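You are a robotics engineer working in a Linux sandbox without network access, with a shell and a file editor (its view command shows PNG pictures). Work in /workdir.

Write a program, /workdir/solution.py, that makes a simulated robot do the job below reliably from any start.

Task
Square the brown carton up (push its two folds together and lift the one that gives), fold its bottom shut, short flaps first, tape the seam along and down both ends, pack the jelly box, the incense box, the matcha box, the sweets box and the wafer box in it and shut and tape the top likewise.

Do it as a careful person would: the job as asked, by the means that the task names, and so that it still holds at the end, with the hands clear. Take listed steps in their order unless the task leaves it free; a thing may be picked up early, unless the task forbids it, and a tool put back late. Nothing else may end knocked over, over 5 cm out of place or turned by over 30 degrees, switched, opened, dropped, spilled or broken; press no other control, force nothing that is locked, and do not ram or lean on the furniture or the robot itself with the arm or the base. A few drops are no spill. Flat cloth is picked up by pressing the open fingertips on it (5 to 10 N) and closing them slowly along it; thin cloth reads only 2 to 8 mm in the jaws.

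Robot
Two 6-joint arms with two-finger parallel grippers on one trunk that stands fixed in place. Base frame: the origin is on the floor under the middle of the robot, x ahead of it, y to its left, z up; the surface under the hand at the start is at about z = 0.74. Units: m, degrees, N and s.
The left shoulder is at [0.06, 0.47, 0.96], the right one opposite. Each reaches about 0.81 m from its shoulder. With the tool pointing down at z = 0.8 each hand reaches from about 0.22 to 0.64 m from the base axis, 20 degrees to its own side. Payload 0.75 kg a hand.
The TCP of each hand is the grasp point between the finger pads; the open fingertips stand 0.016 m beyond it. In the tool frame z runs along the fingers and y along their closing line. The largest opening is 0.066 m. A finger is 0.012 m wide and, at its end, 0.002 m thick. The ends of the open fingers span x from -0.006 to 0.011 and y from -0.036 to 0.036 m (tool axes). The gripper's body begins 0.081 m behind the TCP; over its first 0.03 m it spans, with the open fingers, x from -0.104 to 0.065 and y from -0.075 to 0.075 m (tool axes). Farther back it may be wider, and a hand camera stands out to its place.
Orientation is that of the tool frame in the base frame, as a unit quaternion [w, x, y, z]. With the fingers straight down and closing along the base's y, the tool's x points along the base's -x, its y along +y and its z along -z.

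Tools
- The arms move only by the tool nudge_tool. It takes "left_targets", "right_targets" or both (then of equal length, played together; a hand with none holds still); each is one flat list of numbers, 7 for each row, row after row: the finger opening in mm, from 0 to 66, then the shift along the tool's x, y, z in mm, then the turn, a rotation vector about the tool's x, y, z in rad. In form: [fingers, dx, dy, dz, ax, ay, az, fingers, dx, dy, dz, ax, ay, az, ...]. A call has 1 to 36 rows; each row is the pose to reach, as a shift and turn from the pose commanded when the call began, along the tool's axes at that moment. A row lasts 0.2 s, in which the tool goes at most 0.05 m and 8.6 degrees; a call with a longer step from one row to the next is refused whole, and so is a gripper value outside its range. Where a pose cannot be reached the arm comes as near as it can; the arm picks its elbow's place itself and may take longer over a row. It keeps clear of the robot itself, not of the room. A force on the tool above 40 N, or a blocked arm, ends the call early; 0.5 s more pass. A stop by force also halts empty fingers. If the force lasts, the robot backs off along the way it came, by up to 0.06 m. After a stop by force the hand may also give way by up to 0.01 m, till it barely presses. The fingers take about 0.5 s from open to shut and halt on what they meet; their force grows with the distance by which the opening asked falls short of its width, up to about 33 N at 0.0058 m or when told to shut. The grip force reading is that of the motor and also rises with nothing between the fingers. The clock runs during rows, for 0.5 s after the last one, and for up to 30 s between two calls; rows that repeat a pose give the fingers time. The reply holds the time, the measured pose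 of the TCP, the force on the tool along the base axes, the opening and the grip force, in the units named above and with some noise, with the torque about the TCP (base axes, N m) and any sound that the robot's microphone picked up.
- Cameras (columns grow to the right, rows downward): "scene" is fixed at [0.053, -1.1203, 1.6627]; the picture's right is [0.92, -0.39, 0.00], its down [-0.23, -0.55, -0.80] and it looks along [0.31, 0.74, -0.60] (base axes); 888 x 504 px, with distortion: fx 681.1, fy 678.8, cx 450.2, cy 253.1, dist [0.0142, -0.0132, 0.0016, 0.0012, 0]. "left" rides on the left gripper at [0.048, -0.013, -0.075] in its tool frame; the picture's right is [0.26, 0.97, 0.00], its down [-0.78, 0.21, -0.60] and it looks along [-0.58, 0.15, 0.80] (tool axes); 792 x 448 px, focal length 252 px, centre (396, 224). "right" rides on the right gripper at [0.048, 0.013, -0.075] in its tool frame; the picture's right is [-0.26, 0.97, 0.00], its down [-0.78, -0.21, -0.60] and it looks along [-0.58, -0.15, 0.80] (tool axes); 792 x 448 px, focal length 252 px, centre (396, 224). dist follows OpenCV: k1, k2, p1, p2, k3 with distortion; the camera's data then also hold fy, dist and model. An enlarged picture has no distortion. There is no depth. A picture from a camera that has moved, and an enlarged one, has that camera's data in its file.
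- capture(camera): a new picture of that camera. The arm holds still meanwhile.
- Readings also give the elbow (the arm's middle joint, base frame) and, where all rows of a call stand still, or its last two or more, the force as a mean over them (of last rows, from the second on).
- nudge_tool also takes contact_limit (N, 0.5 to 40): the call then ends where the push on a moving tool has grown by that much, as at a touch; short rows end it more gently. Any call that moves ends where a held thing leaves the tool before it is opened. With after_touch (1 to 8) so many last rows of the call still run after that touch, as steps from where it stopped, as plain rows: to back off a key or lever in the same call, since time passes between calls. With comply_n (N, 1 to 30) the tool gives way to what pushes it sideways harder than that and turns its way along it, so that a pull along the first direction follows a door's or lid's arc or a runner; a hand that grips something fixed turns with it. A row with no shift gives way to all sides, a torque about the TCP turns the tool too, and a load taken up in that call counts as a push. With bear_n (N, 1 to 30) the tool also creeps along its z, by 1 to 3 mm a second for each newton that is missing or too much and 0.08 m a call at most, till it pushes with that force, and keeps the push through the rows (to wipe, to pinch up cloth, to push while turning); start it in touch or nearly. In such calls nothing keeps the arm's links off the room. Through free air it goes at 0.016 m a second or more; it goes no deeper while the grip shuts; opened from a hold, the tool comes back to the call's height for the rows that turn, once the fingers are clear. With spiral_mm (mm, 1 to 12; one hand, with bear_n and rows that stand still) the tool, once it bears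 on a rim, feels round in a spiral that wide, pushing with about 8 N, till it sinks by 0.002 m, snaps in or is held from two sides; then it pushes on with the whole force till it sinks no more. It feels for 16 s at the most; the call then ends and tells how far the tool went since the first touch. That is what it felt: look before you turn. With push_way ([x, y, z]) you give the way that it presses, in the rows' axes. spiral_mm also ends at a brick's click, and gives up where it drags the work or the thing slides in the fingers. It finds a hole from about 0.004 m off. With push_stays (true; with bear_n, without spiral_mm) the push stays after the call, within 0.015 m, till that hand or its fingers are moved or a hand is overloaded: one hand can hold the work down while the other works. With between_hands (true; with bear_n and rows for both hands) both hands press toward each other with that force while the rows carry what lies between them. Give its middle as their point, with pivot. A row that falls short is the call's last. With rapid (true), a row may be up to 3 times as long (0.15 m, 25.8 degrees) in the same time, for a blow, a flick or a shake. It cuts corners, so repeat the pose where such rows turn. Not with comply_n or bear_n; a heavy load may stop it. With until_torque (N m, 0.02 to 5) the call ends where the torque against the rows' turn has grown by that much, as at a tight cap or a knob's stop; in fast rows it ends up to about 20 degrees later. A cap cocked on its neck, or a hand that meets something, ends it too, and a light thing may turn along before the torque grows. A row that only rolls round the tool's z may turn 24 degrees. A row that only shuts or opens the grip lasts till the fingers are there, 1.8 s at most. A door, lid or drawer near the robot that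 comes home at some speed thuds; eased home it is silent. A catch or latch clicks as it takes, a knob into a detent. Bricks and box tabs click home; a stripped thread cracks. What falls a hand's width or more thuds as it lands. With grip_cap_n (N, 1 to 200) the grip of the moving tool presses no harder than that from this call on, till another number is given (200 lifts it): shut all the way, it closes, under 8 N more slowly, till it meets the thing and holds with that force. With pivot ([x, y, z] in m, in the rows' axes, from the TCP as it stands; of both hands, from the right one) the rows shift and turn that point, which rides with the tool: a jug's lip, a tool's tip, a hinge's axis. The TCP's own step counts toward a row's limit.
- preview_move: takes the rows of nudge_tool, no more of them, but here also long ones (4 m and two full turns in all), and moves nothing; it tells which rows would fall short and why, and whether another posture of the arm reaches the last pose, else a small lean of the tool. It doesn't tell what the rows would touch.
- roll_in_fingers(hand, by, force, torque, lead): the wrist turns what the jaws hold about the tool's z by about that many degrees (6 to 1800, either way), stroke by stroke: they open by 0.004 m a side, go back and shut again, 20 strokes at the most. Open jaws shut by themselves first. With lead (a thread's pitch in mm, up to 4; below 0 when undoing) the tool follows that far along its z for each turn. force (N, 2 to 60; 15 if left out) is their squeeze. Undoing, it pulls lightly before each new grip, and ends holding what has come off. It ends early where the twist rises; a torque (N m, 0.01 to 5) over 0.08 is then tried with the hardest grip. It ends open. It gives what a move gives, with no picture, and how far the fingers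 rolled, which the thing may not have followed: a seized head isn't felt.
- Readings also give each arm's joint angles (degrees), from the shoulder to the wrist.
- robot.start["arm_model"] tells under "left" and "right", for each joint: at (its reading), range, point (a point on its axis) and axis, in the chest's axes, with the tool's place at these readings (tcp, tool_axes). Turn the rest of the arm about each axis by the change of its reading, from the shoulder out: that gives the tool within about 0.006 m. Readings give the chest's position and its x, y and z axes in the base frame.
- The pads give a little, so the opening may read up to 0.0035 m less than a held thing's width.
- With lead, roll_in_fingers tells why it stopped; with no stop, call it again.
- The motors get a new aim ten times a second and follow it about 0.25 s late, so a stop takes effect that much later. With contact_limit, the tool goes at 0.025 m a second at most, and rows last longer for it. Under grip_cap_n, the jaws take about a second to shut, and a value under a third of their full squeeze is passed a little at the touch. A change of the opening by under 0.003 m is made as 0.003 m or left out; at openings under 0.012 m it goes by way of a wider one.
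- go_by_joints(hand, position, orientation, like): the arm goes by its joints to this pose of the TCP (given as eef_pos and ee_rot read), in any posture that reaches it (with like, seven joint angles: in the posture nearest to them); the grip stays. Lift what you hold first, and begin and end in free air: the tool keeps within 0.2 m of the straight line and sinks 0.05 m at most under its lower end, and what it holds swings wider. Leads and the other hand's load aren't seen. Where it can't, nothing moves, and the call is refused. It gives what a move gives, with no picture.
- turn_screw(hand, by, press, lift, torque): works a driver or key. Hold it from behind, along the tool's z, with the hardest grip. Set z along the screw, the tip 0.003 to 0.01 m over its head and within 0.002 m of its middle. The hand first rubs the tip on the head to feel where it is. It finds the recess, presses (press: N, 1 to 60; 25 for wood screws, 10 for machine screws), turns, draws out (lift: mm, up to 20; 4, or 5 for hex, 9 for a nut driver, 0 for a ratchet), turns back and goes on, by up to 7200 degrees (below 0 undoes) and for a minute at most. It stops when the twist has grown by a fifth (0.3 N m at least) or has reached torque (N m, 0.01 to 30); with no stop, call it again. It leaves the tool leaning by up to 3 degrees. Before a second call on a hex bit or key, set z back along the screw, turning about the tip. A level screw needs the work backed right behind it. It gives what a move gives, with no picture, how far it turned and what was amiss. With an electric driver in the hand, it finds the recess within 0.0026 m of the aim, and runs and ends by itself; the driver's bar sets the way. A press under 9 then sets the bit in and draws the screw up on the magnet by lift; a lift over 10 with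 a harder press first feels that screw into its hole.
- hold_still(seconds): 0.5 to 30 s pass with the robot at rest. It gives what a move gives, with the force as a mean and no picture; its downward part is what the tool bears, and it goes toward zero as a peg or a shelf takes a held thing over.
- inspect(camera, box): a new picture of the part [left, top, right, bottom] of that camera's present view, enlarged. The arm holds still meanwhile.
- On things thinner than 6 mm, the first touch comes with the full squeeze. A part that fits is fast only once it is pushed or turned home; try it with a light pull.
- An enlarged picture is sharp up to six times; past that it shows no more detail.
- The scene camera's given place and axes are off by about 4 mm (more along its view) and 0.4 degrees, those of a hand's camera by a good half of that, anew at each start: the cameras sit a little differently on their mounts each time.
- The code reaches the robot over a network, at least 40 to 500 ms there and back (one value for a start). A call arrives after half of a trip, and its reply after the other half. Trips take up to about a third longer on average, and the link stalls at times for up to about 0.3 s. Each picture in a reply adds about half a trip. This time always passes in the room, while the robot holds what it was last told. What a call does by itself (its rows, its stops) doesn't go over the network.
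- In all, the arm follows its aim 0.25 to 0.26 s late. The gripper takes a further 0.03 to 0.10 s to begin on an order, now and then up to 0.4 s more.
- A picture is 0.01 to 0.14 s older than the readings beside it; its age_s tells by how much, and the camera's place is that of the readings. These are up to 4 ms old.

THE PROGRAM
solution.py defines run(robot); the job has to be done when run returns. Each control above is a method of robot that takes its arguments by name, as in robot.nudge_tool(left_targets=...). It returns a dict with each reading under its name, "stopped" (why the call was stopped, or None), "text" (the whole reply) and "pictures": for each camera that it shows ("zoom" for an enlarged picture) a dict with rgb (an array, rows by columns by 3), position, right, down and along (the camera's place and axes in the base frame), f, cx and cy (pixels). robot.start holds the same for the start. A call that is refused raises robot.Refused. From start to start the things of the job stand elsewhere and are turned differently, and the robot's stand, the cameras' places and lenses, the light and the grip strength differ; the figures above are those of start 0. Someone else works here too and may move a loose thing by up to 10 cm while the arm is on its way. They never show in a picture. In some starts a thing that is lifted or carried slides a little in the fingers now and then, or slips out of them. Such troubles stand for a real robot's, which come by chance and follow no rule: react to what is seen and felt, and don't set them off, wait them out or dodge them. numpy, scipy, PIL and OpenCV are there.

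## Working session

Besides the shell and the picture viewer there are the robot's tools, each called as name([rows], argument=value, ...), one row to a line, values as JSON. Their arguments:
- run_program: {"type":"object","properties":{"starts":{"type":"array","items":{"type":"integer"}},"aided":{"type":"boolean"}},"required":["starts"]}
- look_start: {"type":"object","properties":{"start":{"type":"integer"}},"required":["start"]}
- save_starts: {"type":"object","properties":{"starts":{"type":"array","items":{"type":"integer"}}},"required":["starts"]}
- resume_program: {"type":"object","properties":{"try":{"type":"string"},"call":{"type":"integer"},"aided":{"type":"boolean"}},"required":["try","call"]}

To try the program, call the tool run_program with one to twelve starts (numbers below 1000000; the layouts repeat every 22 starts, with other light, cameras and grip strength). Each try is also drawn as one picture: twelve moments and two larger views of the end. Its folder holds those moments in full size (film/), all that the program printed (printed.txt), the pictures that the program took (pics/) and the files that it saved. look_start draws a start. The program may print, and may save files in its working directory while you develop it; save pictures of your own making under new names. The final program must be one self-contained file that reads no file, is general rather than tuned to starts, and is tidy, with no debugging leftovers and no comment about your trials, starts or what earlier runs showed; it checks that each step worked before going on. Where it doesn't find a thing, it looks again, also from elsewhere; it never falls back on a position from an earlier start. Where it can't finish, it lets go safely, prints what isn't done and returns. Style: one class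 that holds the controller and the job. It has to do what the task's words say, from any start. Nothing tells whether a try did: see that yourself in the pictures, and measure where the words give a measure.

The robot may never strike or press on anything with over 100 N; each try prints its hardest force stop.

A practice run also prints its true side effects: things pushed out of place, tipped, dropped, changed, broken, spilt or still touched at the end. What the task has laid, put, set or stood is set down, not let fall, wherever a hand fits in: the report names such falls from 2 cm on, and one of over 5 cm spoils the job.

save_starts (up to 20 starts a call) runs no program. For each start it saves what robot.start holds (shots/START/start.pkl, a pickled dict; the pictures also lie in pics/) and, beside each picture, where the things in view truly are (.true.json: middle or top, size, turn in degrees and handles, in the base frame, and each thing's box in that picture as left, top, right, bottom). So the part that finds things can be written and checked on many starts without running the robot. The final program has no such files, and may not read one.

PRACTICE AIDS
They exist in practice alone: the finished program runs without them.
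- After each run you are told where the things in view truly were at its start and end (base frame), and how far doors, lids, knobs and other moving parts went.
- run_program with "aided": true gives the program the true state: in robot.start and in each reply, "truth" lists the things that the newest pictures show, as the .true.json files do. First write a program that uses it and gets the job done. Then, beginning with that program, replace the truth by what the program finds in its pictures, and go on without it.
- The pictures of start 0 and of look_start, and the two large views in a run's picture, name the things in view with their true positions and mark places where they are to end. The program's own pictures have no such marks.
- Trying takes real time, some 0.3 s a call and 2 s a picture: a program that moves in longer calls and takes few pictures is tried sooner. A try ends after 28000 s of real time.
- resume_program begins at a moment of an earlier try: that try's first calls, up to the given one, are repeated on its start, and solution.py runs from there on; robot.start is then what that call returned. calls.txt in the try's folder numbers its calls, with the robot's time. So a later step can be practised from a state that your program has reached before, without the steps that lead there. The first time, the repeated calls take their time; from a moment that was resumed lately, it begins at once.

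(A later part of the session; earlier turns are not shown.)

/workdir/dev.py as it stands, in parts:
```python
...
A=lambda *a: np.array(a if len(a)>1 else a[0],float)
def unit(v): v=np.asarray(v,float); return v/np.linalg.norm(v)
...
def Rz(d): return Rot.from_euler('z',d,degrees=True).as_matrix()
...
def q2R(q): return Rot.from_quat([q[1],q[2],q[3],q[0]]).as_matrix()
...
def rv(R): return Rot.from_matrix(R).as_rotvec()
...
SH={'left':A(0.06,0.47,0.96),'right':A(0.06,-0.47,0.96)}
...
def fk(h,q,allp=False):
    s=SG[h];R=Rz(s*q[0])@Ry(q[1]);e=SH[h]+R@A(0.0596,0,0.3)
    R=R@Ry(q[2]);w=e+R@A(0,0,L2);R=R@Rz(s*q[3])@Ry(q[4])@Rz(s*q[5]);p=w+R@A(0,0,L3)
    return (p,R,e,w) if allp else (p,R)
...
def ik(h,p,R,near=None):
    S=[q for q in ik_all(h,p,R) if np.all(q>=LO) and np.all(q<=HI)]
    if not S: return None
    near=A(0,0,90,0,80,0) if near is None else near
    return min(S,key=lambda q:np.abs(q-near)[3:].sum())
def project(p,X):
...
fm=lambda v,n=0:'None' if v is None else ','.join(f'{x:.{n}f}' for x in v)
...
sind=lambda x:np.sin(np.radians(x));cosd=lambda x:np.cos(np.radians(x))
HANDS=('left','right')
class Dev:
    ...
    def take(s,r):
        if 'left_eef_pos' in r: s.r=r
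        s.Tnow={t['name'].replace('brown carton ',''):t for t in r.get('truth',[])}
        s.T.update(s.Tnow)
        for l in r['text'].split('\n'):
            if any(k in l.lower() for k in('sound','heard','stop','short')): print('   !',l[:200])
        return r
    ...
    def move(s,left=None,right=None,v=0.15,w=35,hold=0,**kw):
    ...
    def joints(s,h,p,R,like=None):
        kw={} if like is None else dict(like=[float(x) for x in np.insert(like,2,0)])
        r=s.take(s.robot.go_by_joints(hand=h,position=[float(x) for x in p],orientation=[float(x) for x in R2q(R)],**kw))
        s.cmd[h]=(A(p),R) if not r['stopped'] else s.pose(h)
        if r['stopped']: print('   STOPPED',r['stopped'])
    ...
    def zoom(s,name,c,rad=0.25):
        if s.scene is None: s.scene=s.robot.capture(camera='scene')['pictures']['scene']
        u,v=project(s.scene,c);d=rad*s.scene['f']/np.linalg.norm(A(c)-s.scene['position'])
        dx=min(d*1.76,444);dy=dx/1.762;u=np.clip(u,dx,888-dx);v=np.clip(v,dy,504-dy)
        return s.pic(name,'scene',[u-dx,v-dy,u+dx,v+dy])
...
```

View /workdir/v/a.png

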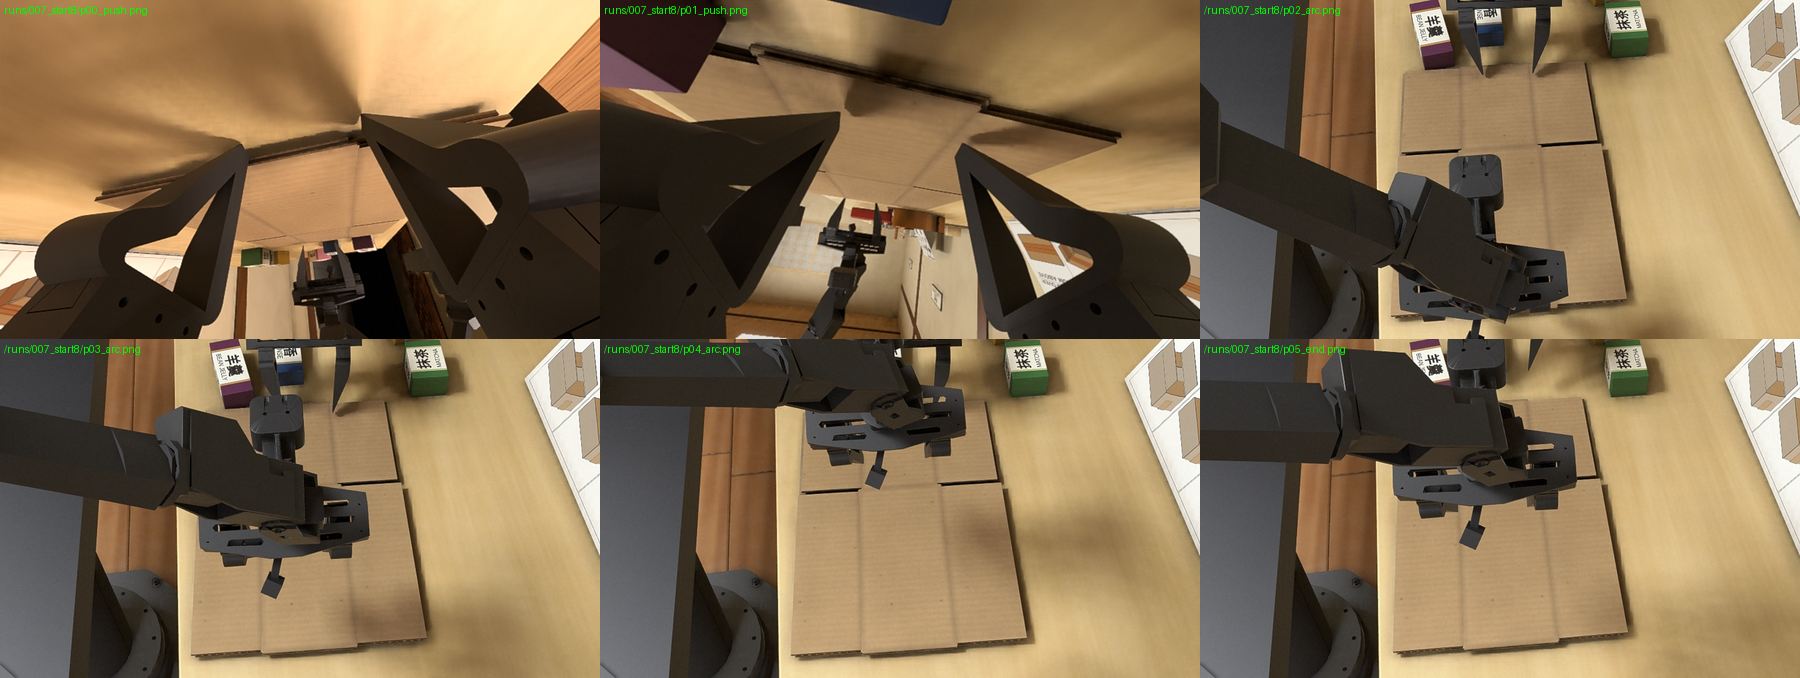

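```bash
cd /workdir; sed -i "s/if any(k in l.lower() for k in('sound','heard','stop','short')): print/if any(k in l.lower() for k in('sound','heard','stop','short')) and not l.startswith('stops so'): print/" dev.py
cat >> dev.py <<'E'
CAMP={'left':A(0.048,-0.013,-0.075),'right':A(0.048,0.013,-0.075)}
def camR(h):
    s=1 if h=='left' else -1
    M=np.array([[0.26*s,0.97,0],[-0.78,0.21*s,-0.6],[-0.58,0.15*s,0.8]]).T
    U,_,V=np.linalg.svd(M);return U@V
def handcam(h,p,R):
    C=R@camR(h);return dict(position=p+R@CAMP[h],right=C[:,0],down=C[:,1],along=C[:,2],f=252.2,cx=396,cy=224)
def jpath(h,q0,q1,step=5):
    n=int(np.abs(q1-q0).max()/step)+1
    return [fk(h,q0+(q1-q0)*k/n) for k in range(1,n+1)]
def jac(h,q):
    p,R=fk(h,q);J=np.zeros((6,6))
    for k in range(6):
        e=np.zeros(6);e[k]=1e-3;p1,R1=fk(h,q+e);J[:,k]=np.r_[p1-p,rv(R1@R.T)]/np.radians(1e-3)
    return J
E
cat > solution.py <<'E'
import sys;sys.path.insert(0,'/workdir')
from dev import *
import pickle
def run(robot):
    d=Dev(robot);rng=np.random.default_rng(1)
    c=A(0.416,-0.202,0.75);log=[]
    park={'left':A(0,-20,110,0,80,0),'right':A(-25,-20,110,0,80,0)}
    def safe(h,p,R):
        pts=[p+R@x for x in ([0,0,0.02],[-.11,0,-.1],[.07,.08,-.08],[.07,-.08,-.08],[0,0,-.2])]
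        return all(x[2]>0.82 and 0.2<x[0]<0.68 for x in pts)
    for h in HANDS:
        d.joints(h,*fk(h,park[h]),like=park[h])
    for h in ('right','left'):
        q0=park[h];n=0
        while n<28:
            q=A(rng.uniform(-15,75),rng.uniform(-30,55),rng.uniform(30,135),rng.uniform(-100,100),rng.uniform(20,110),rng.uniform(-160,160))
            p,R=fk(h,q);cam=handcam(h,p,R);uv=project(cam,c);dist=np.linalg.norm(cam['position']-c)
            if abs(uv[0]-396)>90 or abs(uv[1]-110)>50 or not 0.27<dist<0.5 or cam['position'][2]<0.93: continue
            path=jpath(h,q0,q)
            if not all(safe(h,*x) for x in path[3:]): continue
            d.move(**{h:path},v=0.24,w=42,hold=2);q0=q;n+=1
            pic=d.robot.capture(camera=h)['pictures'][h]
            log.append(dict(h=h,qc=q,r={k:v for k,v in d.r.items() if k not in('text','truth','pictures')},pic=pic,prev=path[max(-3,-len(path))]))
        d.joints(h,*fk(h,park[h]),like=park[h])
    pickle.dump(log,open('log.pkl','wb'))
    d.pic('s')
E
```

```text
(no output)
```

run_program(starts=[8], aided=true)

```text
start 8: the program ran to its end; ended at 420 s after 136 calls; force stops 0; side effects: none; picture: runs/008_start8/film.png
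truly, at the start (base frame, m): brown carton middle [0.426, -0.128, 0.742], turned -98.0 degrees; jelly box middle [0.347, 0.07, 0.756], turned -83.0 degrees; brown carton inside top [0.382, -0.122, 0.818], turned -98.0 degrees; incense box middle [0.429, 0.1, 0.754], turned -92.0 degrees; matcha box middle [0.618, 0.038, 0.759], turned 87.0 degrees; sweets box middle [0.495, 0.241, 0.756], turned -131.0 degrees; wafer box middle [0.618, 0.15, 0.758], turned 24.0 degrees; brown carton left bottom flap middle [0.347, -0.081, 0.748], turned to 0.0 degrees (shut 90.0, open 0.0); brown carton front bottom flap middle [0.338, -0.116, 0.742], turned to 0.0 degrees (shut 90.0, open 0.0); brown carton left wall middle [0.431, -0.094, 0.748], turned to 2.0 degrees (shut 90.0, open 0.0); brown carton back bottom flap middle [0.316, -0.264, 0.751], turned to 0.0 degrees (shut 90.0, open 0.0); brown carton back wall middle [0.404, -0.277, 0.751], turned to 178.0 degrees (shut 90.0, open 0.0); brown carton right bottom flap middle [0.315, -0.299, 0.744], turned to -0.0 degrees (shut 90.0, open 0.0); brown carton left top flap middle [0.515, -0.106, 0.748], turned to 0.0 degrees (shut 90.0, open 0.0); brown carton front top flap middle [0.514, -0.141, 0.742], turned to 0.0 degrees (shut 90.0, open 0.0); brown carton right wall middle [0.399, -0.312, 0.744], turned to 2.0 degrees (shut 90.0, open 0.0)
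truly, at the end (base frame, m): jelly box middle [0.347, 0.07, 0.756], turned -83.0 degrees; brown carton inside top [0.382, -0.122, 0.818], turned -98.0 degrees; incense box middle [0.429, 0.1, 0.754], turned -92.0 degrees; matcha box middle [0.618, 0.038, 0.759], turned 87.0 degrees; sweets box middle [0.495, 0.241, 0.756], turned -131.0 degrees; wafer box middle [0.618, 0.15, 0.758], turned 24.0 degrees; red tape gun middle [0.488, -0.533, 0.769], turned 5.0 degrees; brown carton right wall middle [0.399, -0.312, 0.744], turned to 2.0 degrees (shut 90.0, open 0.0); brown carton right top flap middle [0.483, -0.324, 0.744], turned to -0.0 degrees (shut 90.0, open 0.0)
truly, parts that move: brown carton left bottom flap turns from 90 (shut) to 0 (open) degrees: 0 at the start, 0 to 0 on the way, 0 at the end; brown carton front bottom flap turns from 90 (shut) to 0 (open) degrees: 0 at the start, 0 to 0 on the way, 0 at the end; brown carton left wall turns from 90 (shut) to 0 (open) degrees: 2 at the start, 2 to 2 on the way, 2 at the end; brown carton back bottom flap turns from 90 (shut) to 0 (open) degrees: 0 at the start, 0 to 0 on the way, 0 at the end; brown carton back wall turns from 90 (shut) to 0 (open) degrees: 178 at the start, 178 to 178 on the way, 178 at the end; brown carton right bottom flap turns from 90 (shut) to 0 (open) degrees: -0 at the start, -0 to -0 on the way, -0 at the end; brown carton left top flap turns from 90 (shut) to 0 (open) degrees: 0 at the start, 0 to 0 on the way, 0 at the end; brown carton front top flap turns from 90 (shut) to 0 (open) degrees: 0 at the start, 0 to 0 on the way, 0 at the end
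```

```bash
cd /workdir; ./vw 7 280 'pics/0[0-9][1-9]_right.png' 'pics/0[0-9][1-9]_left.png'
```

```text
/workdir/runs/008_start8 25
```

View /workdir/v/a.png

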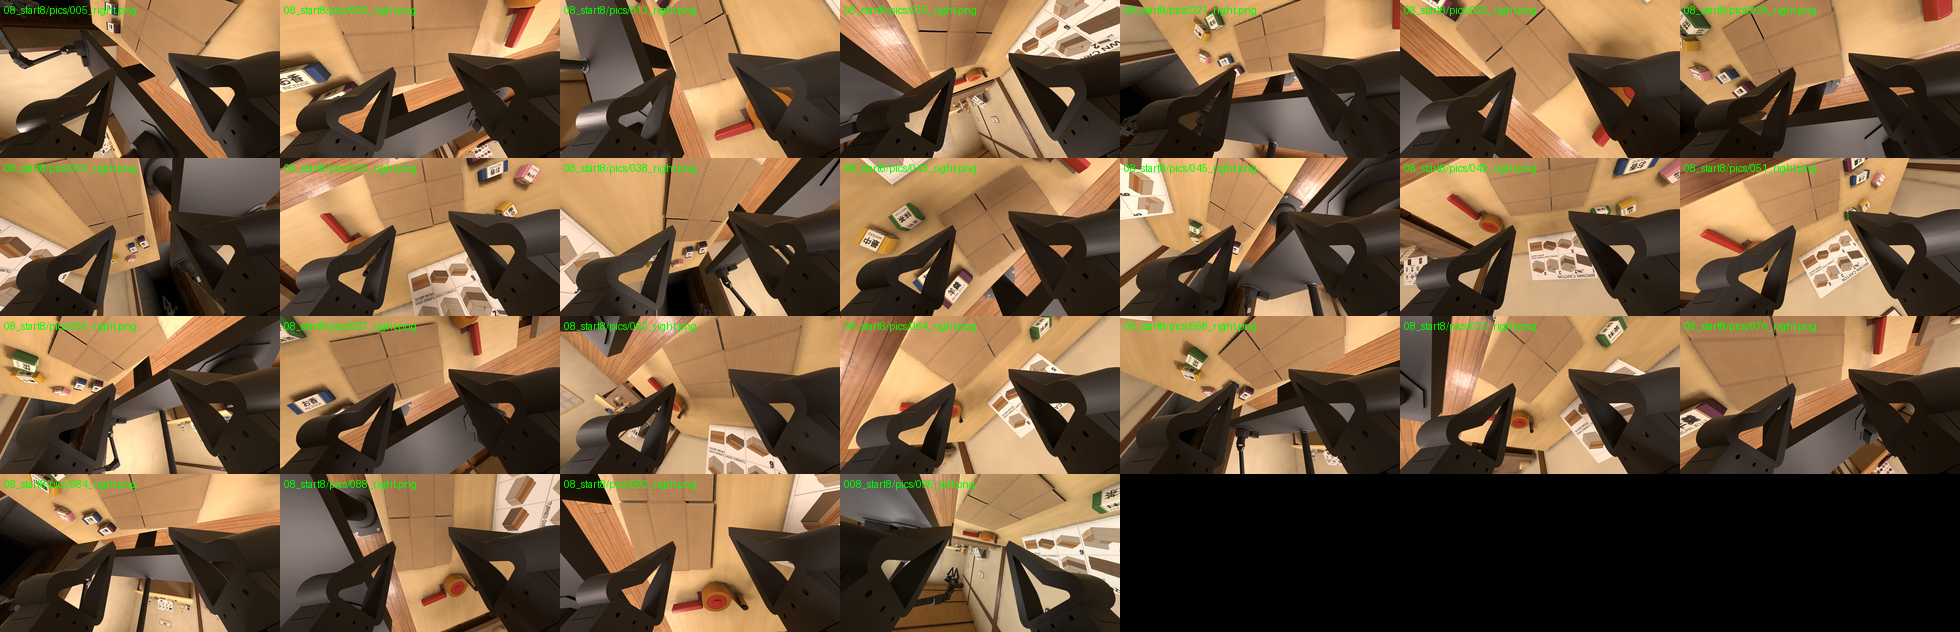

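```bash
cd /workdir; cat >> dev.py <<'E'
def load(f):
    p={k:(np.array(v) if isinstance(v,list) else v) for k,v in json.load(open(f[:-4]+'.json')).items()};p['rgb']=np.array(Image.open(f).convert('RGB'));return p
E
python3 - <<'E'
from dev import *
import pickle,glob
L=pickle.load(open('runs/008_start8/log.pkl','rb'))
for h in HANDS:
    E=[];T=[];D=[]
    for l in L:
        if l['h']!=h: continue
        r=l['r'];q=ik(h,A(r[h+'_eef_pos']),q2R(r[h+'_ee_rot']),l['qc']);q=np.delete(A(r[h+'_joint angles']),2)
        E.append(l['qc']-q);T.append(jac(h,q).T@np.r_[r[h+'_ft_force'],r[h+'_moment']]);D.append(np.sign(l['qc']-ik(h,*l['prev'],l['qc'])))
    E,T,D=map(np.array,(E,T,D))
    for j in range(6):
        X=np.c_[np.radians(E[:,j]),np.ones(len(E))];k=np.linalg.lstsq(X,T[:,j],rcond=None)[0]
        print(h,j,'K',k.round(2),'res',np.std(X@k-T[:,j]).round(2),'e+',E[D[:,j]>0,j].mean().round(2),E[D[:,j]>0,j].std().round(2),'e-',E[D[:,j]<0,j].mean().round(2),E[D[:,j]<0,j].std().round(2),'t+',T[D[:,j]>0,j].mean().round(2),'t-',T[D[:,j]<0,j].mean().round(2))
f=sorted(glob.glob('runs/006_start8/pics/*zoom.png'))[-1];p=load(f)
p=pickle.load(open('shots/5/start.pkl','rb'))['pictures']['scene']
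res=0.0003
X,Y=np.meshgrid(np.arange(-0.14,0.29,res),np.arange(0.15,-0.15,-res))
W=np.stack([X,Y,0*X],-1)@Rz(-90).T+[0.5,-0.148,0.751]
uv=project(p,W).astype(np.float32);im=cv2.remap(p['rgb'],uv[...,0],uv[...,1],cv2.INTER_CUBIC)
for x in range(-14,29):
    for y in range(-14,15):
        cv2.circle(im,(int((x/100+0.14)/res),int((0.15-y/100)/res)),2 if x%5==0 and y%5==0 else 0,(0,0,255),-1)
Image.fromarray(im).save('v/a.png')
for t in json.load(open('shots/5/pics/000_scene.true.json'))['things']+json.load(open('shots/23/pics/000_right.true.json'))['things']:
    if 'pivot' in t or t['name']=='brown carton': print(t['name'],t['centre'],t.get('pivot'))
E
```

```text
left 0 K [-292.08    0.37] res 1.67 e+ 0.15 0.09 e- -0.09 0.04 t+ -0.44 t- 0.89
left 1 K [-48.85  -0.26] res 1.71 e+ -0.38 0.43 e- -2.13 0.67 t+ 0.07 t- 1.54
left 2 K [-294.93   -1.74] res 1.64 e+ 0.05 0.16 e- -0.96 0.3 t+ -2.52 t- 3.72
left 3 K [-12.48   0.02] res 0.53 e+ 0.25 0.22 e- 0.04 0.24 t+ 0.13 t- -0.16
left 4 K [168.87   0.61] res 2.3 e+ 0.18 0.21 e- -0.36 0.14 t+ 1.32 t- -0.78
left 5 K [-4.37  0.01] res 0.05 e+ 0.23 0.23 e- -0.01 0.28 t+ -0.01 t- 0.01
right 0 K [-117.6    -0.24] res 1.27 e+ 0.18 0.07 e- -0.15 0.09 t+ -0.63 t- 0.09
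right 1 K [35.08  1.2 ] res 1.09 e+ -0.34 0.23 e- -1.74 0.37 t+ 1.12 t- -0.03
right 2 K [-379.97   -1.91] res 2.77 e+ -0.0 0.21 e- -0.72 0.32 t+ -3.8 t- 4.32
right 3 K [-24.31   0.1 ] res 0.39 e+ 0.21 0.26 e- -0.21 0.23 t+ 0.0 t- 0.21
right 4 K [225.9    0.52] res 2.35 e+ 0.21 0.26 e- -0.18 0.22 t+ 2.43 t- -1.6
right 5 K [-5.68 -0.01] res 0.03 e+ 0.37 0.29 e- -0.2 0.1 t+ -0.05 t- 0.02
brown carton [0.5, -0.148, 0.742] None
brown carton left bottom flap [0.415, -0.113, 0.748] [0.453, -0.113, 0.748]
brown carton front bottom flap [0.411, -0.148, 0.742] [0.449, -0.148, 0.742]
brown carton left wall [0.5, -0.113, 0.748] [0.499, -0.188, 0.749]
brown carton back bottom flap [0.41, -0.298, 0.751] [0.448, -0.298, 0.751]
brown carton back wall [0.499, -0.298, 0.751] [0.499, -0.408, 0.749]
brown carton right bottom flap [0.414, -0.333, 0.744] [0.452, -0.333, 0.744]
brown carton left top flap [0.585, -0.113, 0.748] [0.546, -0.113, 0.748]
brown carton front top flap [0.588, -0.148, 0.742] [0.55, -0.148, 0.742]
brown carton right wall [0.499, -0.333, 0.744] [0.499, -0.258, 0.743]
brown carton [0.533, -0.286, 0.742] None
brown carton front bottom flap [0.444, -0.286, 0.742] [0.482, -0.286, 0.742]
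brown carton back bottom flap [0.443, -0.436, 0.751] [0.481, -0.436, 0.751]
brown carton left bottom flap [0.448, -0.251, 0.748] [0.486, -0.251, 0.748]
brown carton right bottom flap [0.447, -0.471, 0.744] [0.485, -0.471, 0.744]
brown carton left wall [0.533, -0.251, 0.748] [0.533, -0.326, 0.749]
brown carton back wall [0.532, -0.436, 0.751] [0.532, -0.546, 0.749]
brown carton right wall [0.532, -0.472, 0.744] [0.532, -0.396, 0.743]
brown carton left top flap [0.618, -0.252, 0.748] [0.58, -0.252, 0.748]
brown carton front top flap [0.622, -0.287, 0.742] [0.584, -0.287, 0.742]
```

View /workdir/v/a.png

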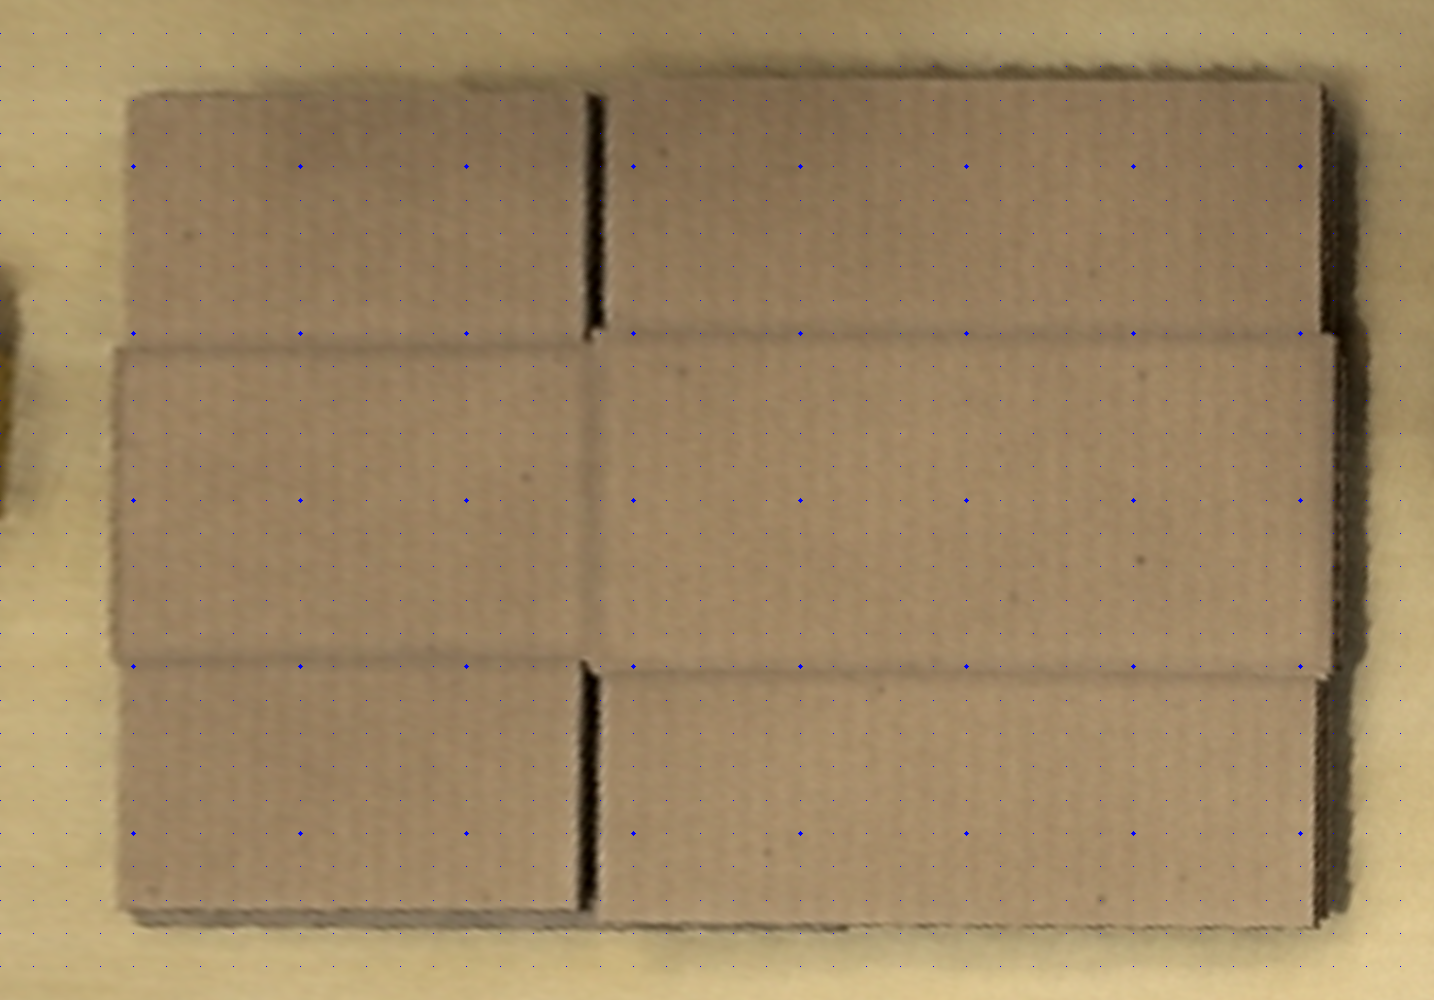

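```bash
cd /workdir
cat > an2.py <<'E'
from dev import *
import pickle,itertools
from scipy.optimize import least_squares
from scipy.ndimage import map_coordinates,gaussian_filter1d
def outline():
    zl=lambda x:0.7473+(x+0.11)/0.15*0.0052
    S=[]
    for s in (1,-1):
        S+=[((-.10,s*.1215,zl(-.1)),(.03,s*.1215,zl(.03)),(0,s,0)),((.05,s*.1265,.7525),(.25,s*.1265,.7525),(0,s,0)),
            ((-.106,s*.055,zl(-.106)),(-.106,s*.115,zl(-.106)),(-1,0,0)),((.257,s*.056,.7525),(.257,s*.12,.7525),(1,0,0)),
            ((.0365,s*.055,zl(.036)),(.0365,s*.115,zl(.036)),(1,0,0)),((.043,s*.056,.7525),(.043,s*.115,.7525),(-1,0,0))]
    S+=[((-.11,-.04,.7473),(-.11,.04,.7473),(-1,0,0)),((.26,-.045,.7525),(.26,.045,.7525),(1,0,0))]
    P=[];T=[];N=[];K=[]
    for k,(a,b,n) in enumerate(S):
        a,b=A(a),A(b);m=int(np.linalg.norm(b-a)/0.005)
        P+=list(np.linspace(a,b,m));T+=[unit(b-a)]*m;N+=[n]*m;K+=[k<12 and k%6>=4]*m
    return A(P),A(T),A(N),np.array(K)
def moved(p,x,c):
    R=Rot.from_rotvec(x[:3]).as_matrix()
    return dict(p,position=c+R@(p['position']-c)+x[3:],right=R@p['right'],down=R@p['down'],along=R@p['along'])
def samp(im,uv):
    sh=uv.shape[:-1];uv=uv.reshape(-1,1,2).astype(np.float32)-0.5
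    out=[cv2.remap(im,uv[k:k+30000],None,cv2.INTER_LINEAR,borderMode=cv2.BORDER_CONSTANT,borderValue=(np.nan,)*4) for k in range(0,len(uv),30000)]
    return np.concatenate(out).reshape(sh+im.shape[2:])
def fitcam(p,tcp,mask,P,T,N,K):
    lg=np.log(p['rgb'].astype(np.float32)+8)
    f=cv2.GaussianBlur(0.45*(lg[...,0]-lg[...,1])-0.9*(lg[...,1]-lg[...,2]),(0,0),1.5);f[mask]=np.nan
    lg[mask]=np.nan
    best=(-9,None);Pi=(P-N*0.008)[~K][::3];Po=(P+N*0.01)[~K][::3]
    C=np.stack([p['right'],p['down'],p['along']],1)
    for a in itertools.product(np.arange(-7,7.1,1.),np.arange(-7,7.1,1.),np.arange(-6,6.1,2.)):
        x=np.r_[C@np.radians(a),0,0,0];q=moved(p,x,tcp)
        dd=samp(f,project(q,Pi))-samp(f,project(q,Po))
        sc=np.nansum(np.where(dd>0.35,0,np.clip(dd,-.1,.12)))
        if sc>best[0]: best=(sc,x)
    x=best[1]
    for W in (9,6,4,3,2.5):
        q=moved(p,x,tcp);uv=project(q,P);t=project(q,P+T*1e-3)-uv;t/=np.linalg.norm(t,axis=1)[:,None]
        n=np.c_[-t[:,1],t[:,0]];n*=np.sign(np.sum(n*(project(q,P+N*1e-3)-uv),1))[:,None]
        o=np.arange(-W-1,W+1.01,0.5)
        pr=sum(samp(lg,uv[:,None]+n[:,None]*o[None,:,None]+t[:,None]*k) for k in(-1.5,0,1.5))/3
        ok=np.isfinite(pr).all((1,2));pr=np.nan_to_num(pr)
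        g=np.linalg.norm(gaussian_filter1d(pr,1.0,axis=1,order=1,mode='nearest'),axis=2)*2
        pk=(g[:,1:-1]>g[:,:-2])&(g[:,1:-1]>=g[:,2:])&(g[:,1:-1]>np.maximum(0.05,0.3*g.max(1))[:,None])
        ok&=pk.any(1);i=pk.argmax(1)+1;r=np.arange(len(i))
        sub=0.5*(g[r,i-1]-g[r,i+1])/(g[r,i-1]-2*g[r,i]+g[r,i+1]-1e-9)
        tg=uv+n*(o[i]+sub*0.5)[:,None]
        fun=lambda x:np.r_[np.sum((project(moved(p,x,tcp),P[ok])-tg[ok])*n[ok],1),x[3:]/0.01]
        s=least_squares(fun,x,loss='cauchy',f_scale=W/6,x_scale=[.01]*3+[.003]*3);x=s.x
    cov=np.linalg.inv(s.jac.T@s.jac)
    return x,int((np.abs(s.fun[:-3])<0.8).sum()),ok.sum(),cov,tg[ok]
if __name__=='__main__':
    import sys
    L=pickle.load(open(sys.argv[1]+'/log.pkl','rb'))
    P,T,N,K=outline();R=Rz(float(sys.argv[4]));P=P@R.T+[float(sys.argv[2]),float(sys.argv[3]),0];T=T@R.T;N=N@R.T
    ims=[]
    for h in HANDS:
        mask=cv2.dilate((np.percentile([l['pic']['rgb'].max(-1) for l in L if l['h']==h],80,axis=0)<95).astype(np.uint8),np.ones((7,7)))>0
        for l in L:
            if l['h']!=h: continue
            tcp=A(l['r'][h+'_eef_pos']);Rt=q2R(l['r'][h+'_ee_rot'])
            x,n,m,cov,tg=fitcam(l['pic'],tcp,mask,P,T,N,K);l['x']=x;l['n']=n;l['m']=m;l['cov']=cov
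            print(h[0],fm(l['qc']),'|',n,m,'rot tool',fm(np.degrees(Rt.T@x[:3]),1),'pos',fm(x[3:]*1000),'tool',fm(Rt.T@x[3:]*1000))
            im=l['pic']['rgb'].copy()
            for u in project(moved(l['pic'],x,tcp),P): cv2.circle(im,(int(u[0]),int(u[1])),1,(0,0,255),-1)
            ims.append(im[:300,150:650])
    for l in L: l['pic'].pop('rgb')
    pickle.dump(L,open(sys.argv[1]+'/fit.pkl','wb'))
    Image.fromarray(np.vstack([np.hstack(ims[k:k+3]) for k in (0,3,28,31)])).save('v/a.png')
E
python3 an2.py runs/008_start8 0.426 -0.128 -98
```

```text
l 53,11,117,77,20,-97 | 178 231 rot tool -1.4,-0.1,-0.6 pos -2,1,0 tool 0,-2,-1
l 20,23,105,77,48,83 | 201 233 rot tool 1.7,0.6,-0.4 pos -2,1,-1 tool -2,1,-1
l 52,18,69,25,57,12 | 155 179 rot tool 1.5,-1.4,-0.5 pos -1,2,-0 tool 1,1,-1
l 46,18,115,89,25,-11 | 144 160 rot tool 0.4,-1.2,-0.8 pos -1,1,0 tool 1,0,-1
l 46,42,57,44,58,20 | 159 190 rot tool 1.6,-1.4,-0.3 pos -2,2,1 tool 2,0,-2
l 35,34,51,40,76,-144 | 58 110 rot tool 9.4,12.4,1.2 pos -56,26,43 tool -63,-0,-41
l 46,46,55,34,52,88 | 133 169 rot tool 1.3,1.9,-0.9 pos 4,2,1 tool -3,-3,-2
l 24,15,120,92,56,2 | 221 244 rot tool 0.8,-1.1,-0.3 pos -1,1,-2 tool -1,2,-0
l 50,9,105,46,37,28 | 187 222 rot tool 1.3,-1.0,-0.6 pos -1,-1,3 tool 1,-3,-1
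l 73,41,68,-53,41,-24 | 115 152 rot tool -0.1,-2.1,-0.7 pos -2,0,0 tool -1,-1,-1
l 51,19,80,31,41,133 | 175 229 rot tool 0.8,2.0,-0.7 pos -0,3,3 tool -0,-0,-4
l 32,29,88,63,52,100 | 54 83 rot tool 1.8,18.4,24.4 pos -75,-4,-54 tool -59,60,38
l 65,29,75,-9,44,-157 | 115 150 rot tool -1.2,1.3,-0.7 pos -2,-1,4 tool 2,3,-3
l 48,9,98,39,46,-27 | 191 243 rot tool -0.1,-1.6,-0.5 pos -2,-1,2 tool -1,-3,-1
l 24,49,53,60,74,94 | 182 213 rot tool 1.9,1.0,-0.0 pos -4,1,1 tool 0,4,-0
l 54,30,76,11,32,126 | 99 161 rot tool 0.9,2.1,-1.2 pos -0,2,3 tool 0,-1,-3
l 20,53,40,56,87,122 | 195 218 rot tool 1.3,1.7,0.1 pos -4,-0,-0 tool -2,4,1
l 54,35,54,5,60,-85 | 60 119 rot tool -4.6,0.6,0.2 pos -5,114,-6 tool 71,-78,-44
l 14,43,91,81,79,10 | 202 248 rot tool 1.3,-1.2,0.1 pos -3,-2,-3 tool -0,3,3
l 41,16,112,81,44,-57 | 192 224 rot tool -0.7,-1.0,-0.2 pos -0,1,1 tool 0,-0,-1
l 40,31,52,43,82,93 | 95 144 rot tool -10.1,5.3,-11.8 pos 24,-16,19 tool 10,-32,-10
l 42,31,84,53,39,-18 | 124 137 rot tool 0.1,-1.8,-0.5 pos -4,0,2 tool 3,-3,-2
l 61,24,57,-3,73,39 | 133 160 rot tool 1.4,-1.1,-0.6 pos -8,-3,2 tool 6,-6,-3
l 53,33,45,19,75,-30 | 46 74 rot tool 11.3,2.0,-7.1 pos -4,-3,0 tool -2,-4,1
l 22,38,66,73,78,128 | 67 141 rot tool 15.2,-5.6,1.9 pos -41,-9,63 tool 14,74,-4
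l 37,42,38,40,92,18 | 98 133 rot tool 4.0,5.5,-5.6 pos 45,-39,4 tool -57,-18,4
l 52,12,105,53,26,149 | 62 122 rot tool -2.0,-0.4,-1.2 pos 52,-2,1 tool 37,-35,8
l 30,23,78,44,78,-119 | 35 136 rot tool -3.5,10.7,-7.7 pos -42,-10,0 tool -32,-22,18
r -15,13,106,52,84,123 | 77 148 rot tool -1.6,5.1,7.3 pos -19,-241,26 tool -70,102,-209
r 44,50,39,-10,105,-143 | 101 123 rot tool -3.4,1.6,-1.2 pos 6,5,3 tool 6,-3,-4
r -8,9,99,45,80,92 | 134 182 rot tool -0.2,-4.1,-3.2 pos -8,4,-0 tool -0,-9,3
r 68,45,46,-36,104,134 | 158 185 rot tool -2.4,-3.1,-1.4 pos 0,11,4 tool 6,6,-8
r 27,-3,87,9,75,-142 | 162 202 rot tool -3.3,1.2,-3.4 pos 5,4,1 tool 4,-4,2
r 18,-12,135,33,27,122 | 133 177 rot tool 0.1,-2.3,-5.2 pos 0,7,2 tool 6,-5,1
r 17,-13,130,7,45,-153 | 117 162 rot tool -2.3,0.1,-5.0 pos 6,0,4 tool 7,-2,-2
r 12,-11,113,23,82,-77 | 152 191 rot tool 0.0,3.4,-2.5 pos 3,-6,-1 tool 6,-3,-1
r 22,25,56,19,106,33 | 166 187 rot tool 3.7,-1.6,-1.3 pos -0,2,-0 tool 0,2,1
r 8,41,54,23,103,-105 | 67 93 rot tool 0.0,5.6,-2.1 pos 1,37,11 tool -35,-15,2
r 7,7,80,20,92,-24 | 134 180 rot tool 3.0,1.7,-2.1 pos -1,-4,-2 tool 3,-3,1
r 61,45,48,-38,100,-93 | 157 196 rot tool -0.2,3.4,-1.6 pos 3,7,8 tool 5,-6,-9
r 8,-25,117,12,78,-121 | 174 221 rot tool -2.0,2.7,-3.1 pos 3,-4,0 tool 5,0,-1
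r 57,2,91,-16,81,63 | 134 162 rot tool 1.3,-3.9,-3.0 pos -6,1,6 tool 4,1,-8
r 31,-26,114,18,67,33 | 184 226 rot tool 3.3,-1.3,-3.4 pos -0,1,-0 tool 0,1,0
r 4,17,80,23,101,-141 | 140 197 rot tool -3.1,1.6,-1.7 pos 2,-4,-5 tool 6,2,2
r 49,25,62,-21,102,-129 | 189 215 rot tool -2.7,2.9,-1.6 pos 4,7,6 tool 5,-5,-8
r 16,2,98,29,70,24 | 137 157 rot tool 2.7,-0.1,-3.3 pos -1,-4,-2 tool -0,-5,0
r 52,37,57,-8,109,68 | 151 169 rot tool 1.7,-3.6,-1.0 pos 2,4,4 tool -0,3,-6
r 36,-20,120,-0,53,70 | 130 145 rot tool 1.5,-2.4,-4.4 pos 1,3,2 tool 1,4,-1
r 16,29,61,23,91,-132 | 141 180 rot tool -3.2,2.3,-2.5 pos 2,2,-2 tool 2,-2,3
r 42,9,79,3,81,87 | 177 190 rot tool 0.9,-3.7,-2.8 pos 1,4,1 tool 2,4,-1
r 49,33,65,-18,102,-135 | 70 113 rot tool -3.0,1.4,-1.3 pos 21,6,6 tool 21,-2,-8
r 10,19,76,25,102,45 | 159 177 rot tool 3.5,-2.3,-1.4 pos 1,0,-1 tool -1,0,1
r 13,30,54,27,104,-154 | 77 136 rot tool -3.9,-0.1,-1.4 pos 36,-1,-5 tool 35,-4,-6
r 41,-10,110,5,55,127 | 156 175 rot tool -0.9,-3.1,-4.2 pos 2,6,2 tool 6,3,1
r 37,17,66,-3,104,27 | 128 149 rot tool 2.8,-2.2,-1.6 pos -3,-4,6 tool 4,-4,-6
r 21,23,82,16,67,103 | 85 131 rot tool 5.1,-10.6,-1.7 pos 17,24,-24 tool 15,17,31
```

```bash
cd /workdir; cat > an3.py <<'E'
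from dev import *
import pickle,sys
from scipy.optimize import least_squares
L=pickle.load(open(sys.argv[1]+'/fit.pkl','rb'))
def grav(h,q):
    p,R,e,w=fk(h,q,True);J=jac(h,q)
    ax=J[3:].T;org=[SH[h],SH[h],e,w,w,w]
    ms=[(0.8,(SH[h]+e)/2,1),(0.8,(e+w)/2,2),(0.9,w+R@A(-0.01,0,0.08),5)]
    return A([sum(m*np.cross(c-org[j],[0,0,-9.81])@ax[j] for m,c,k in ms if k>=j) for j in range(6)])
for h in HANDS:
    D=[l for l in L if l['h']==h and l['n']/l['m']>0.68 and np.linalg.norm(l['x'][3:])<0.018]
    Q=[np.delete(A(l['r'][h+'_joint angles']),2) for l in D];G=[grav(h,q) for q in Q]
    E=[np.sign(l['qc']-ik(h,*l['prev'],l['qc'])) for l in D]
    for use in ['o','oc','ocb','ocg','ocbg','ocbgl','ocbge','ocs','ocbs']:
        def res(x,pr=True):
            out=[]
            for l,q,g,e in zip(D,Q,G,E):
                p0,R0=fk(h,q);p,R=fk(h,q+x[:6]+('g' in use)*x[18:24]*g+('e' in use)*x[24:30]*e+('s' in use)*(x[30:36]*sind(q)+x[36:42]*cosd(q)))
                if 'l' in use:
                    _,_,el,w=fk(h,q,True);p=p+x[42]*unit(el-SH[h])/1000+x[43]*unit(w-el)/1000
                if 'c' in use: p=p+R@x[9:12]/1000;R=R@Rot.from_rotvec(np.radians(x[6:9])).as_matrix()
                if 'b' in use: B=Rot.from_rotvec(np.radians(x[12:15])).as_matrix();p=SH[h]+B@(p-SH[h])+x[15:18]/1000;R=B@R
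                dx=np.r_[rv(R@R0.T),p-p0]-l['x']
                out.append(np.linalg.cholesky(np.linalg.inv(l['cov']*0.3**2*6+np.diag([1e-6]*3+[1e-7]*3))).T@dx if pr else dx)
            return np.r_[np.ravel(out),x*0.1] if pr else A(out)
        s=least_squares(res,np.zeros(44),loss='soft_l1');r=res(s.x,False);x=s.x
        print(h,use,len(D),'cost %.0f'%s.cost,'rot',fm(np.degrees(np.median(abs(r[:,:3]),0))*1.48,2),'pos',fm(np.median(abs(r[:,3:]),0)*1480,1),'|o',fm(x[:6],1),'|c',fm(x[6:12],1),'|b',fm(x[12:18],1) if 'b' in use else '','|g',fm(x[18:24],2) if 'g' in use else '',fm(x[24:30],2) if 'e' in use else '',fm(x[30:42],1) if 's' in use else '',fm(x[42:],1) if 'l' in use else '')
E
python3 an3.py runs/008_start8
```

```text
left o 18 cost 179 rot 0.54,0.52,0.32 pos 4.1,1.9,2.5 |o 0.2,-0.5,0.5,0.6,-1.3,0.3 |c 0.0,0.0,0.0,0.0,0.0,0.0 |b  |g    
left oc 18 cost 151 rot 0.46,0.50,0.45 pos 3.7,1.9,2.9 |o 0.2,-0.3,0.3,0.5,-1.2,0.2 |c 0.3,-0.0,-0.2,0.9,0.3,-1.3 |b  |g    
left ocb 18 cost 80 rot 0.10,0.22,0.20 pos 2.0,1.1,1.3 |o -0.2,-0.4,-0.1,0.4,-1.3,-0.1 |c 0.1,0.2,0.1,0.1,-0.2,3.1 |b -0.1,0.5,0.2,-7.7,1.8,-0.3 |g    
left ocg 18 cost 134 rot 0.41,0.43,0.40 pos 3.2,2.2,2.6 |o 0.1,-1.5,1.4,0.7,-1.3,0.1 |c 0.2,0.1,-0.1,0.1,0.2,1.2 |b  |g -0.00,0.09,-0.17,0.50,0.09,1.21   
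left ocbg 18 cost 73 rot 0.11,0.25,0.17 pos 1.8,1.4,1.1 |o -0.2,-0.7,-0.2,0.4,-1.4,-0.1 |c 0.1,0.2,0.1,-0.1,-0.3,3.6 |b -0.3,0.4,0.1,-7.1,1.4,-0.7 |g -0.00,0.02,0.13,0.29,0.04,1.06   
left ocbgl 18 cost 60 rot 0.12,0.23,0.18 pos 1.4,1.2,1.2 |o -3.9,-0.6,0.1,0.4,-1.3,-0.1 |c 0.1,0.2,0.1,0.0,-0.6,-1.9 |b 0.1,0.6,-3.6,-3.5,-5.4,-4.5 |g 0.00,-0.00,-0.05,-0.26,-0.14,0.66   -2.5,-5.5
left ocbge 18 cost 69 rot 0.12,0.25,0.17 pos 1.7,1.1,1.2 |o -0.2,-0.3,-0.6,0.5,-1.5,-0.1 |c 0.1,0.2,0.1,-0.1,-0.3,4.6 |b -0.4,0.4,0.2,-7.7,2.2,0.5 |g 0.00,-0.01,0.20,0.60,0.11,1.30 -0.02,0.02,0.01,0.06,-0.01,0.03  
left ocs 18 cost 119 rot 0.39,0.45,0.29 pos 2.3,2.3,2.3 |o -0.9,0.5,0.9,0.6,0.5,0.1 |c 0.2,0.2,-0.1,-0.5,0.5,2.3 |b  |g   0.7,-0.2,0.3,-0.2,-1.7,-0.1,0.8,-1.7,0.1,0.2,-1.0,0.2 
left ocbs 18 cost 65 rot 0.16,0.21,0.25 pos 1.4,1.4,1.2 |o -0.1,0.6,0.4,0.6,-1.1,-0.1 |c 0.1,0.2,0.1,-0.0,-0.4,2.8 |b -0.2,0.4,0.1,-7.6,2.0,-0.6 |g   -0.4,-0.7,-0.4,-0.1,-0.5,0.1,0.1,-0.8,0.3,-0.1,0.1,0.1 
right o 23 cost 201 rot 0.76,0.52,0.21 pos 3.2,4.9,1.1 |o 1.3,0.1,-0.5,-3.5,0.4,-1.0 |c 0.0,0.0,0.0,0.0,0.0,0.0 |b  |g    
right oc 23 cost 135 rot 0.59,0.56,0.23 pos 3.0,3.6,1.3 |o 1.3,0.5,-0.7,-3.5,0.4,-0.5 |c -0.1,-0.4,-0.5,3.5,-1.4,-2.3 |b  |g    
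right ocb 23 cost 76 rot 0.23,0.34,0.18 pos 2.0,1.0,0.7 |o 0.6,0.2,-0.3,-3.3,0.4,-0.6 |c -0.0,-0.4,-0.6,3.3,-0.4,-3.6 |b -0.4,-0.0,0.6,1.6,3.7,0.0 |g    
right ocg 23 cost 116 rot 0.54,0.38,0.20 pos 2.1,2.9,1.3 |o 1.3,1.3,-1.4,-3.5,0.4,-0.6 |c -0.1,-0.4,-0.6,3.8,-1.1,-4.1 |b  |g -0.00,-0.05,0.11,-0.45,-0.25,0.59   
right ocbg 23 cost 75 rot 0.22,0.34,0.17 pos 2.0,1.2,0.7 |o 0.6,0.2,-0.4,-3.3,0.4,-0.6 |c -0.0,-0.4,-0.6,3.3,-0.5,-3.5 |b -0.4,-0.1,0.6,1.7,3.8,0.1 |g -0.00,0.01,0.04,0.06,0.01,0.93   
right ocbgl 23 cost 74 rot 0.23,0.32,0.16 pos 2.1,1.2,0.7 |o 1.4,0.2,-0.4,-3.3,0.4,-0.6 |c -0.0,-0.4,-0.6,3.3,-0.4,-3.6 |b -0.4,-0.1,-0.3,1.6,3.8,0.6 |g -0.00,0.01,0.04,0.07,0.11,1.18   -0.6,0.3
right ocbge 23 cost 72 rot 0.23,0.30,0.16 pos 1.9,1.2,0.5 |o 0.6,0.3,-0.4,-3.3,0.4,-0.6 |c -0.0,-0.4,-0.6,3.3,-0.5,-3.6 |b -0.4,-0.1,0.6,1.8,3.3,0.3 |g 0.00,0.00,0.01,0.08,0.04,-0.03 -0.02,-0.00,0.04,0.00,0.03,0.04  
right ocs 23 cost 97 rot 0.43,0.49,0.19 pos 2.7,2.5,1.1 |o 0.9,1.7,-0.7,-3.1,0.1,-0.5 |c -0.1,-0.5,-0.5,3.9,-0.7,-7.5 |b  |g   -0.3,-0.7,-0.0,0.3,-0.1,-0.0,0.7,-0.3,0.2,-0.4,-0.3,0.1 
right ocbs 23 cost 69 rot 0.27,0.36,0.17 pos 1.9,1.2,0.7 |o 0.3,0.7,-0.4,-3.0,0.3,-0.6 |c -0.0,-0.4,-0.6,3.4,-0.5,-4.7 |b -0.4,-0.0,0.3,1.1,3.3,0.2 |g   0.1,-0.3,0.1,0.0,-0.1,0.0,0.7,-0.3,0.1,-0.4,-0.1,0.0 
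```

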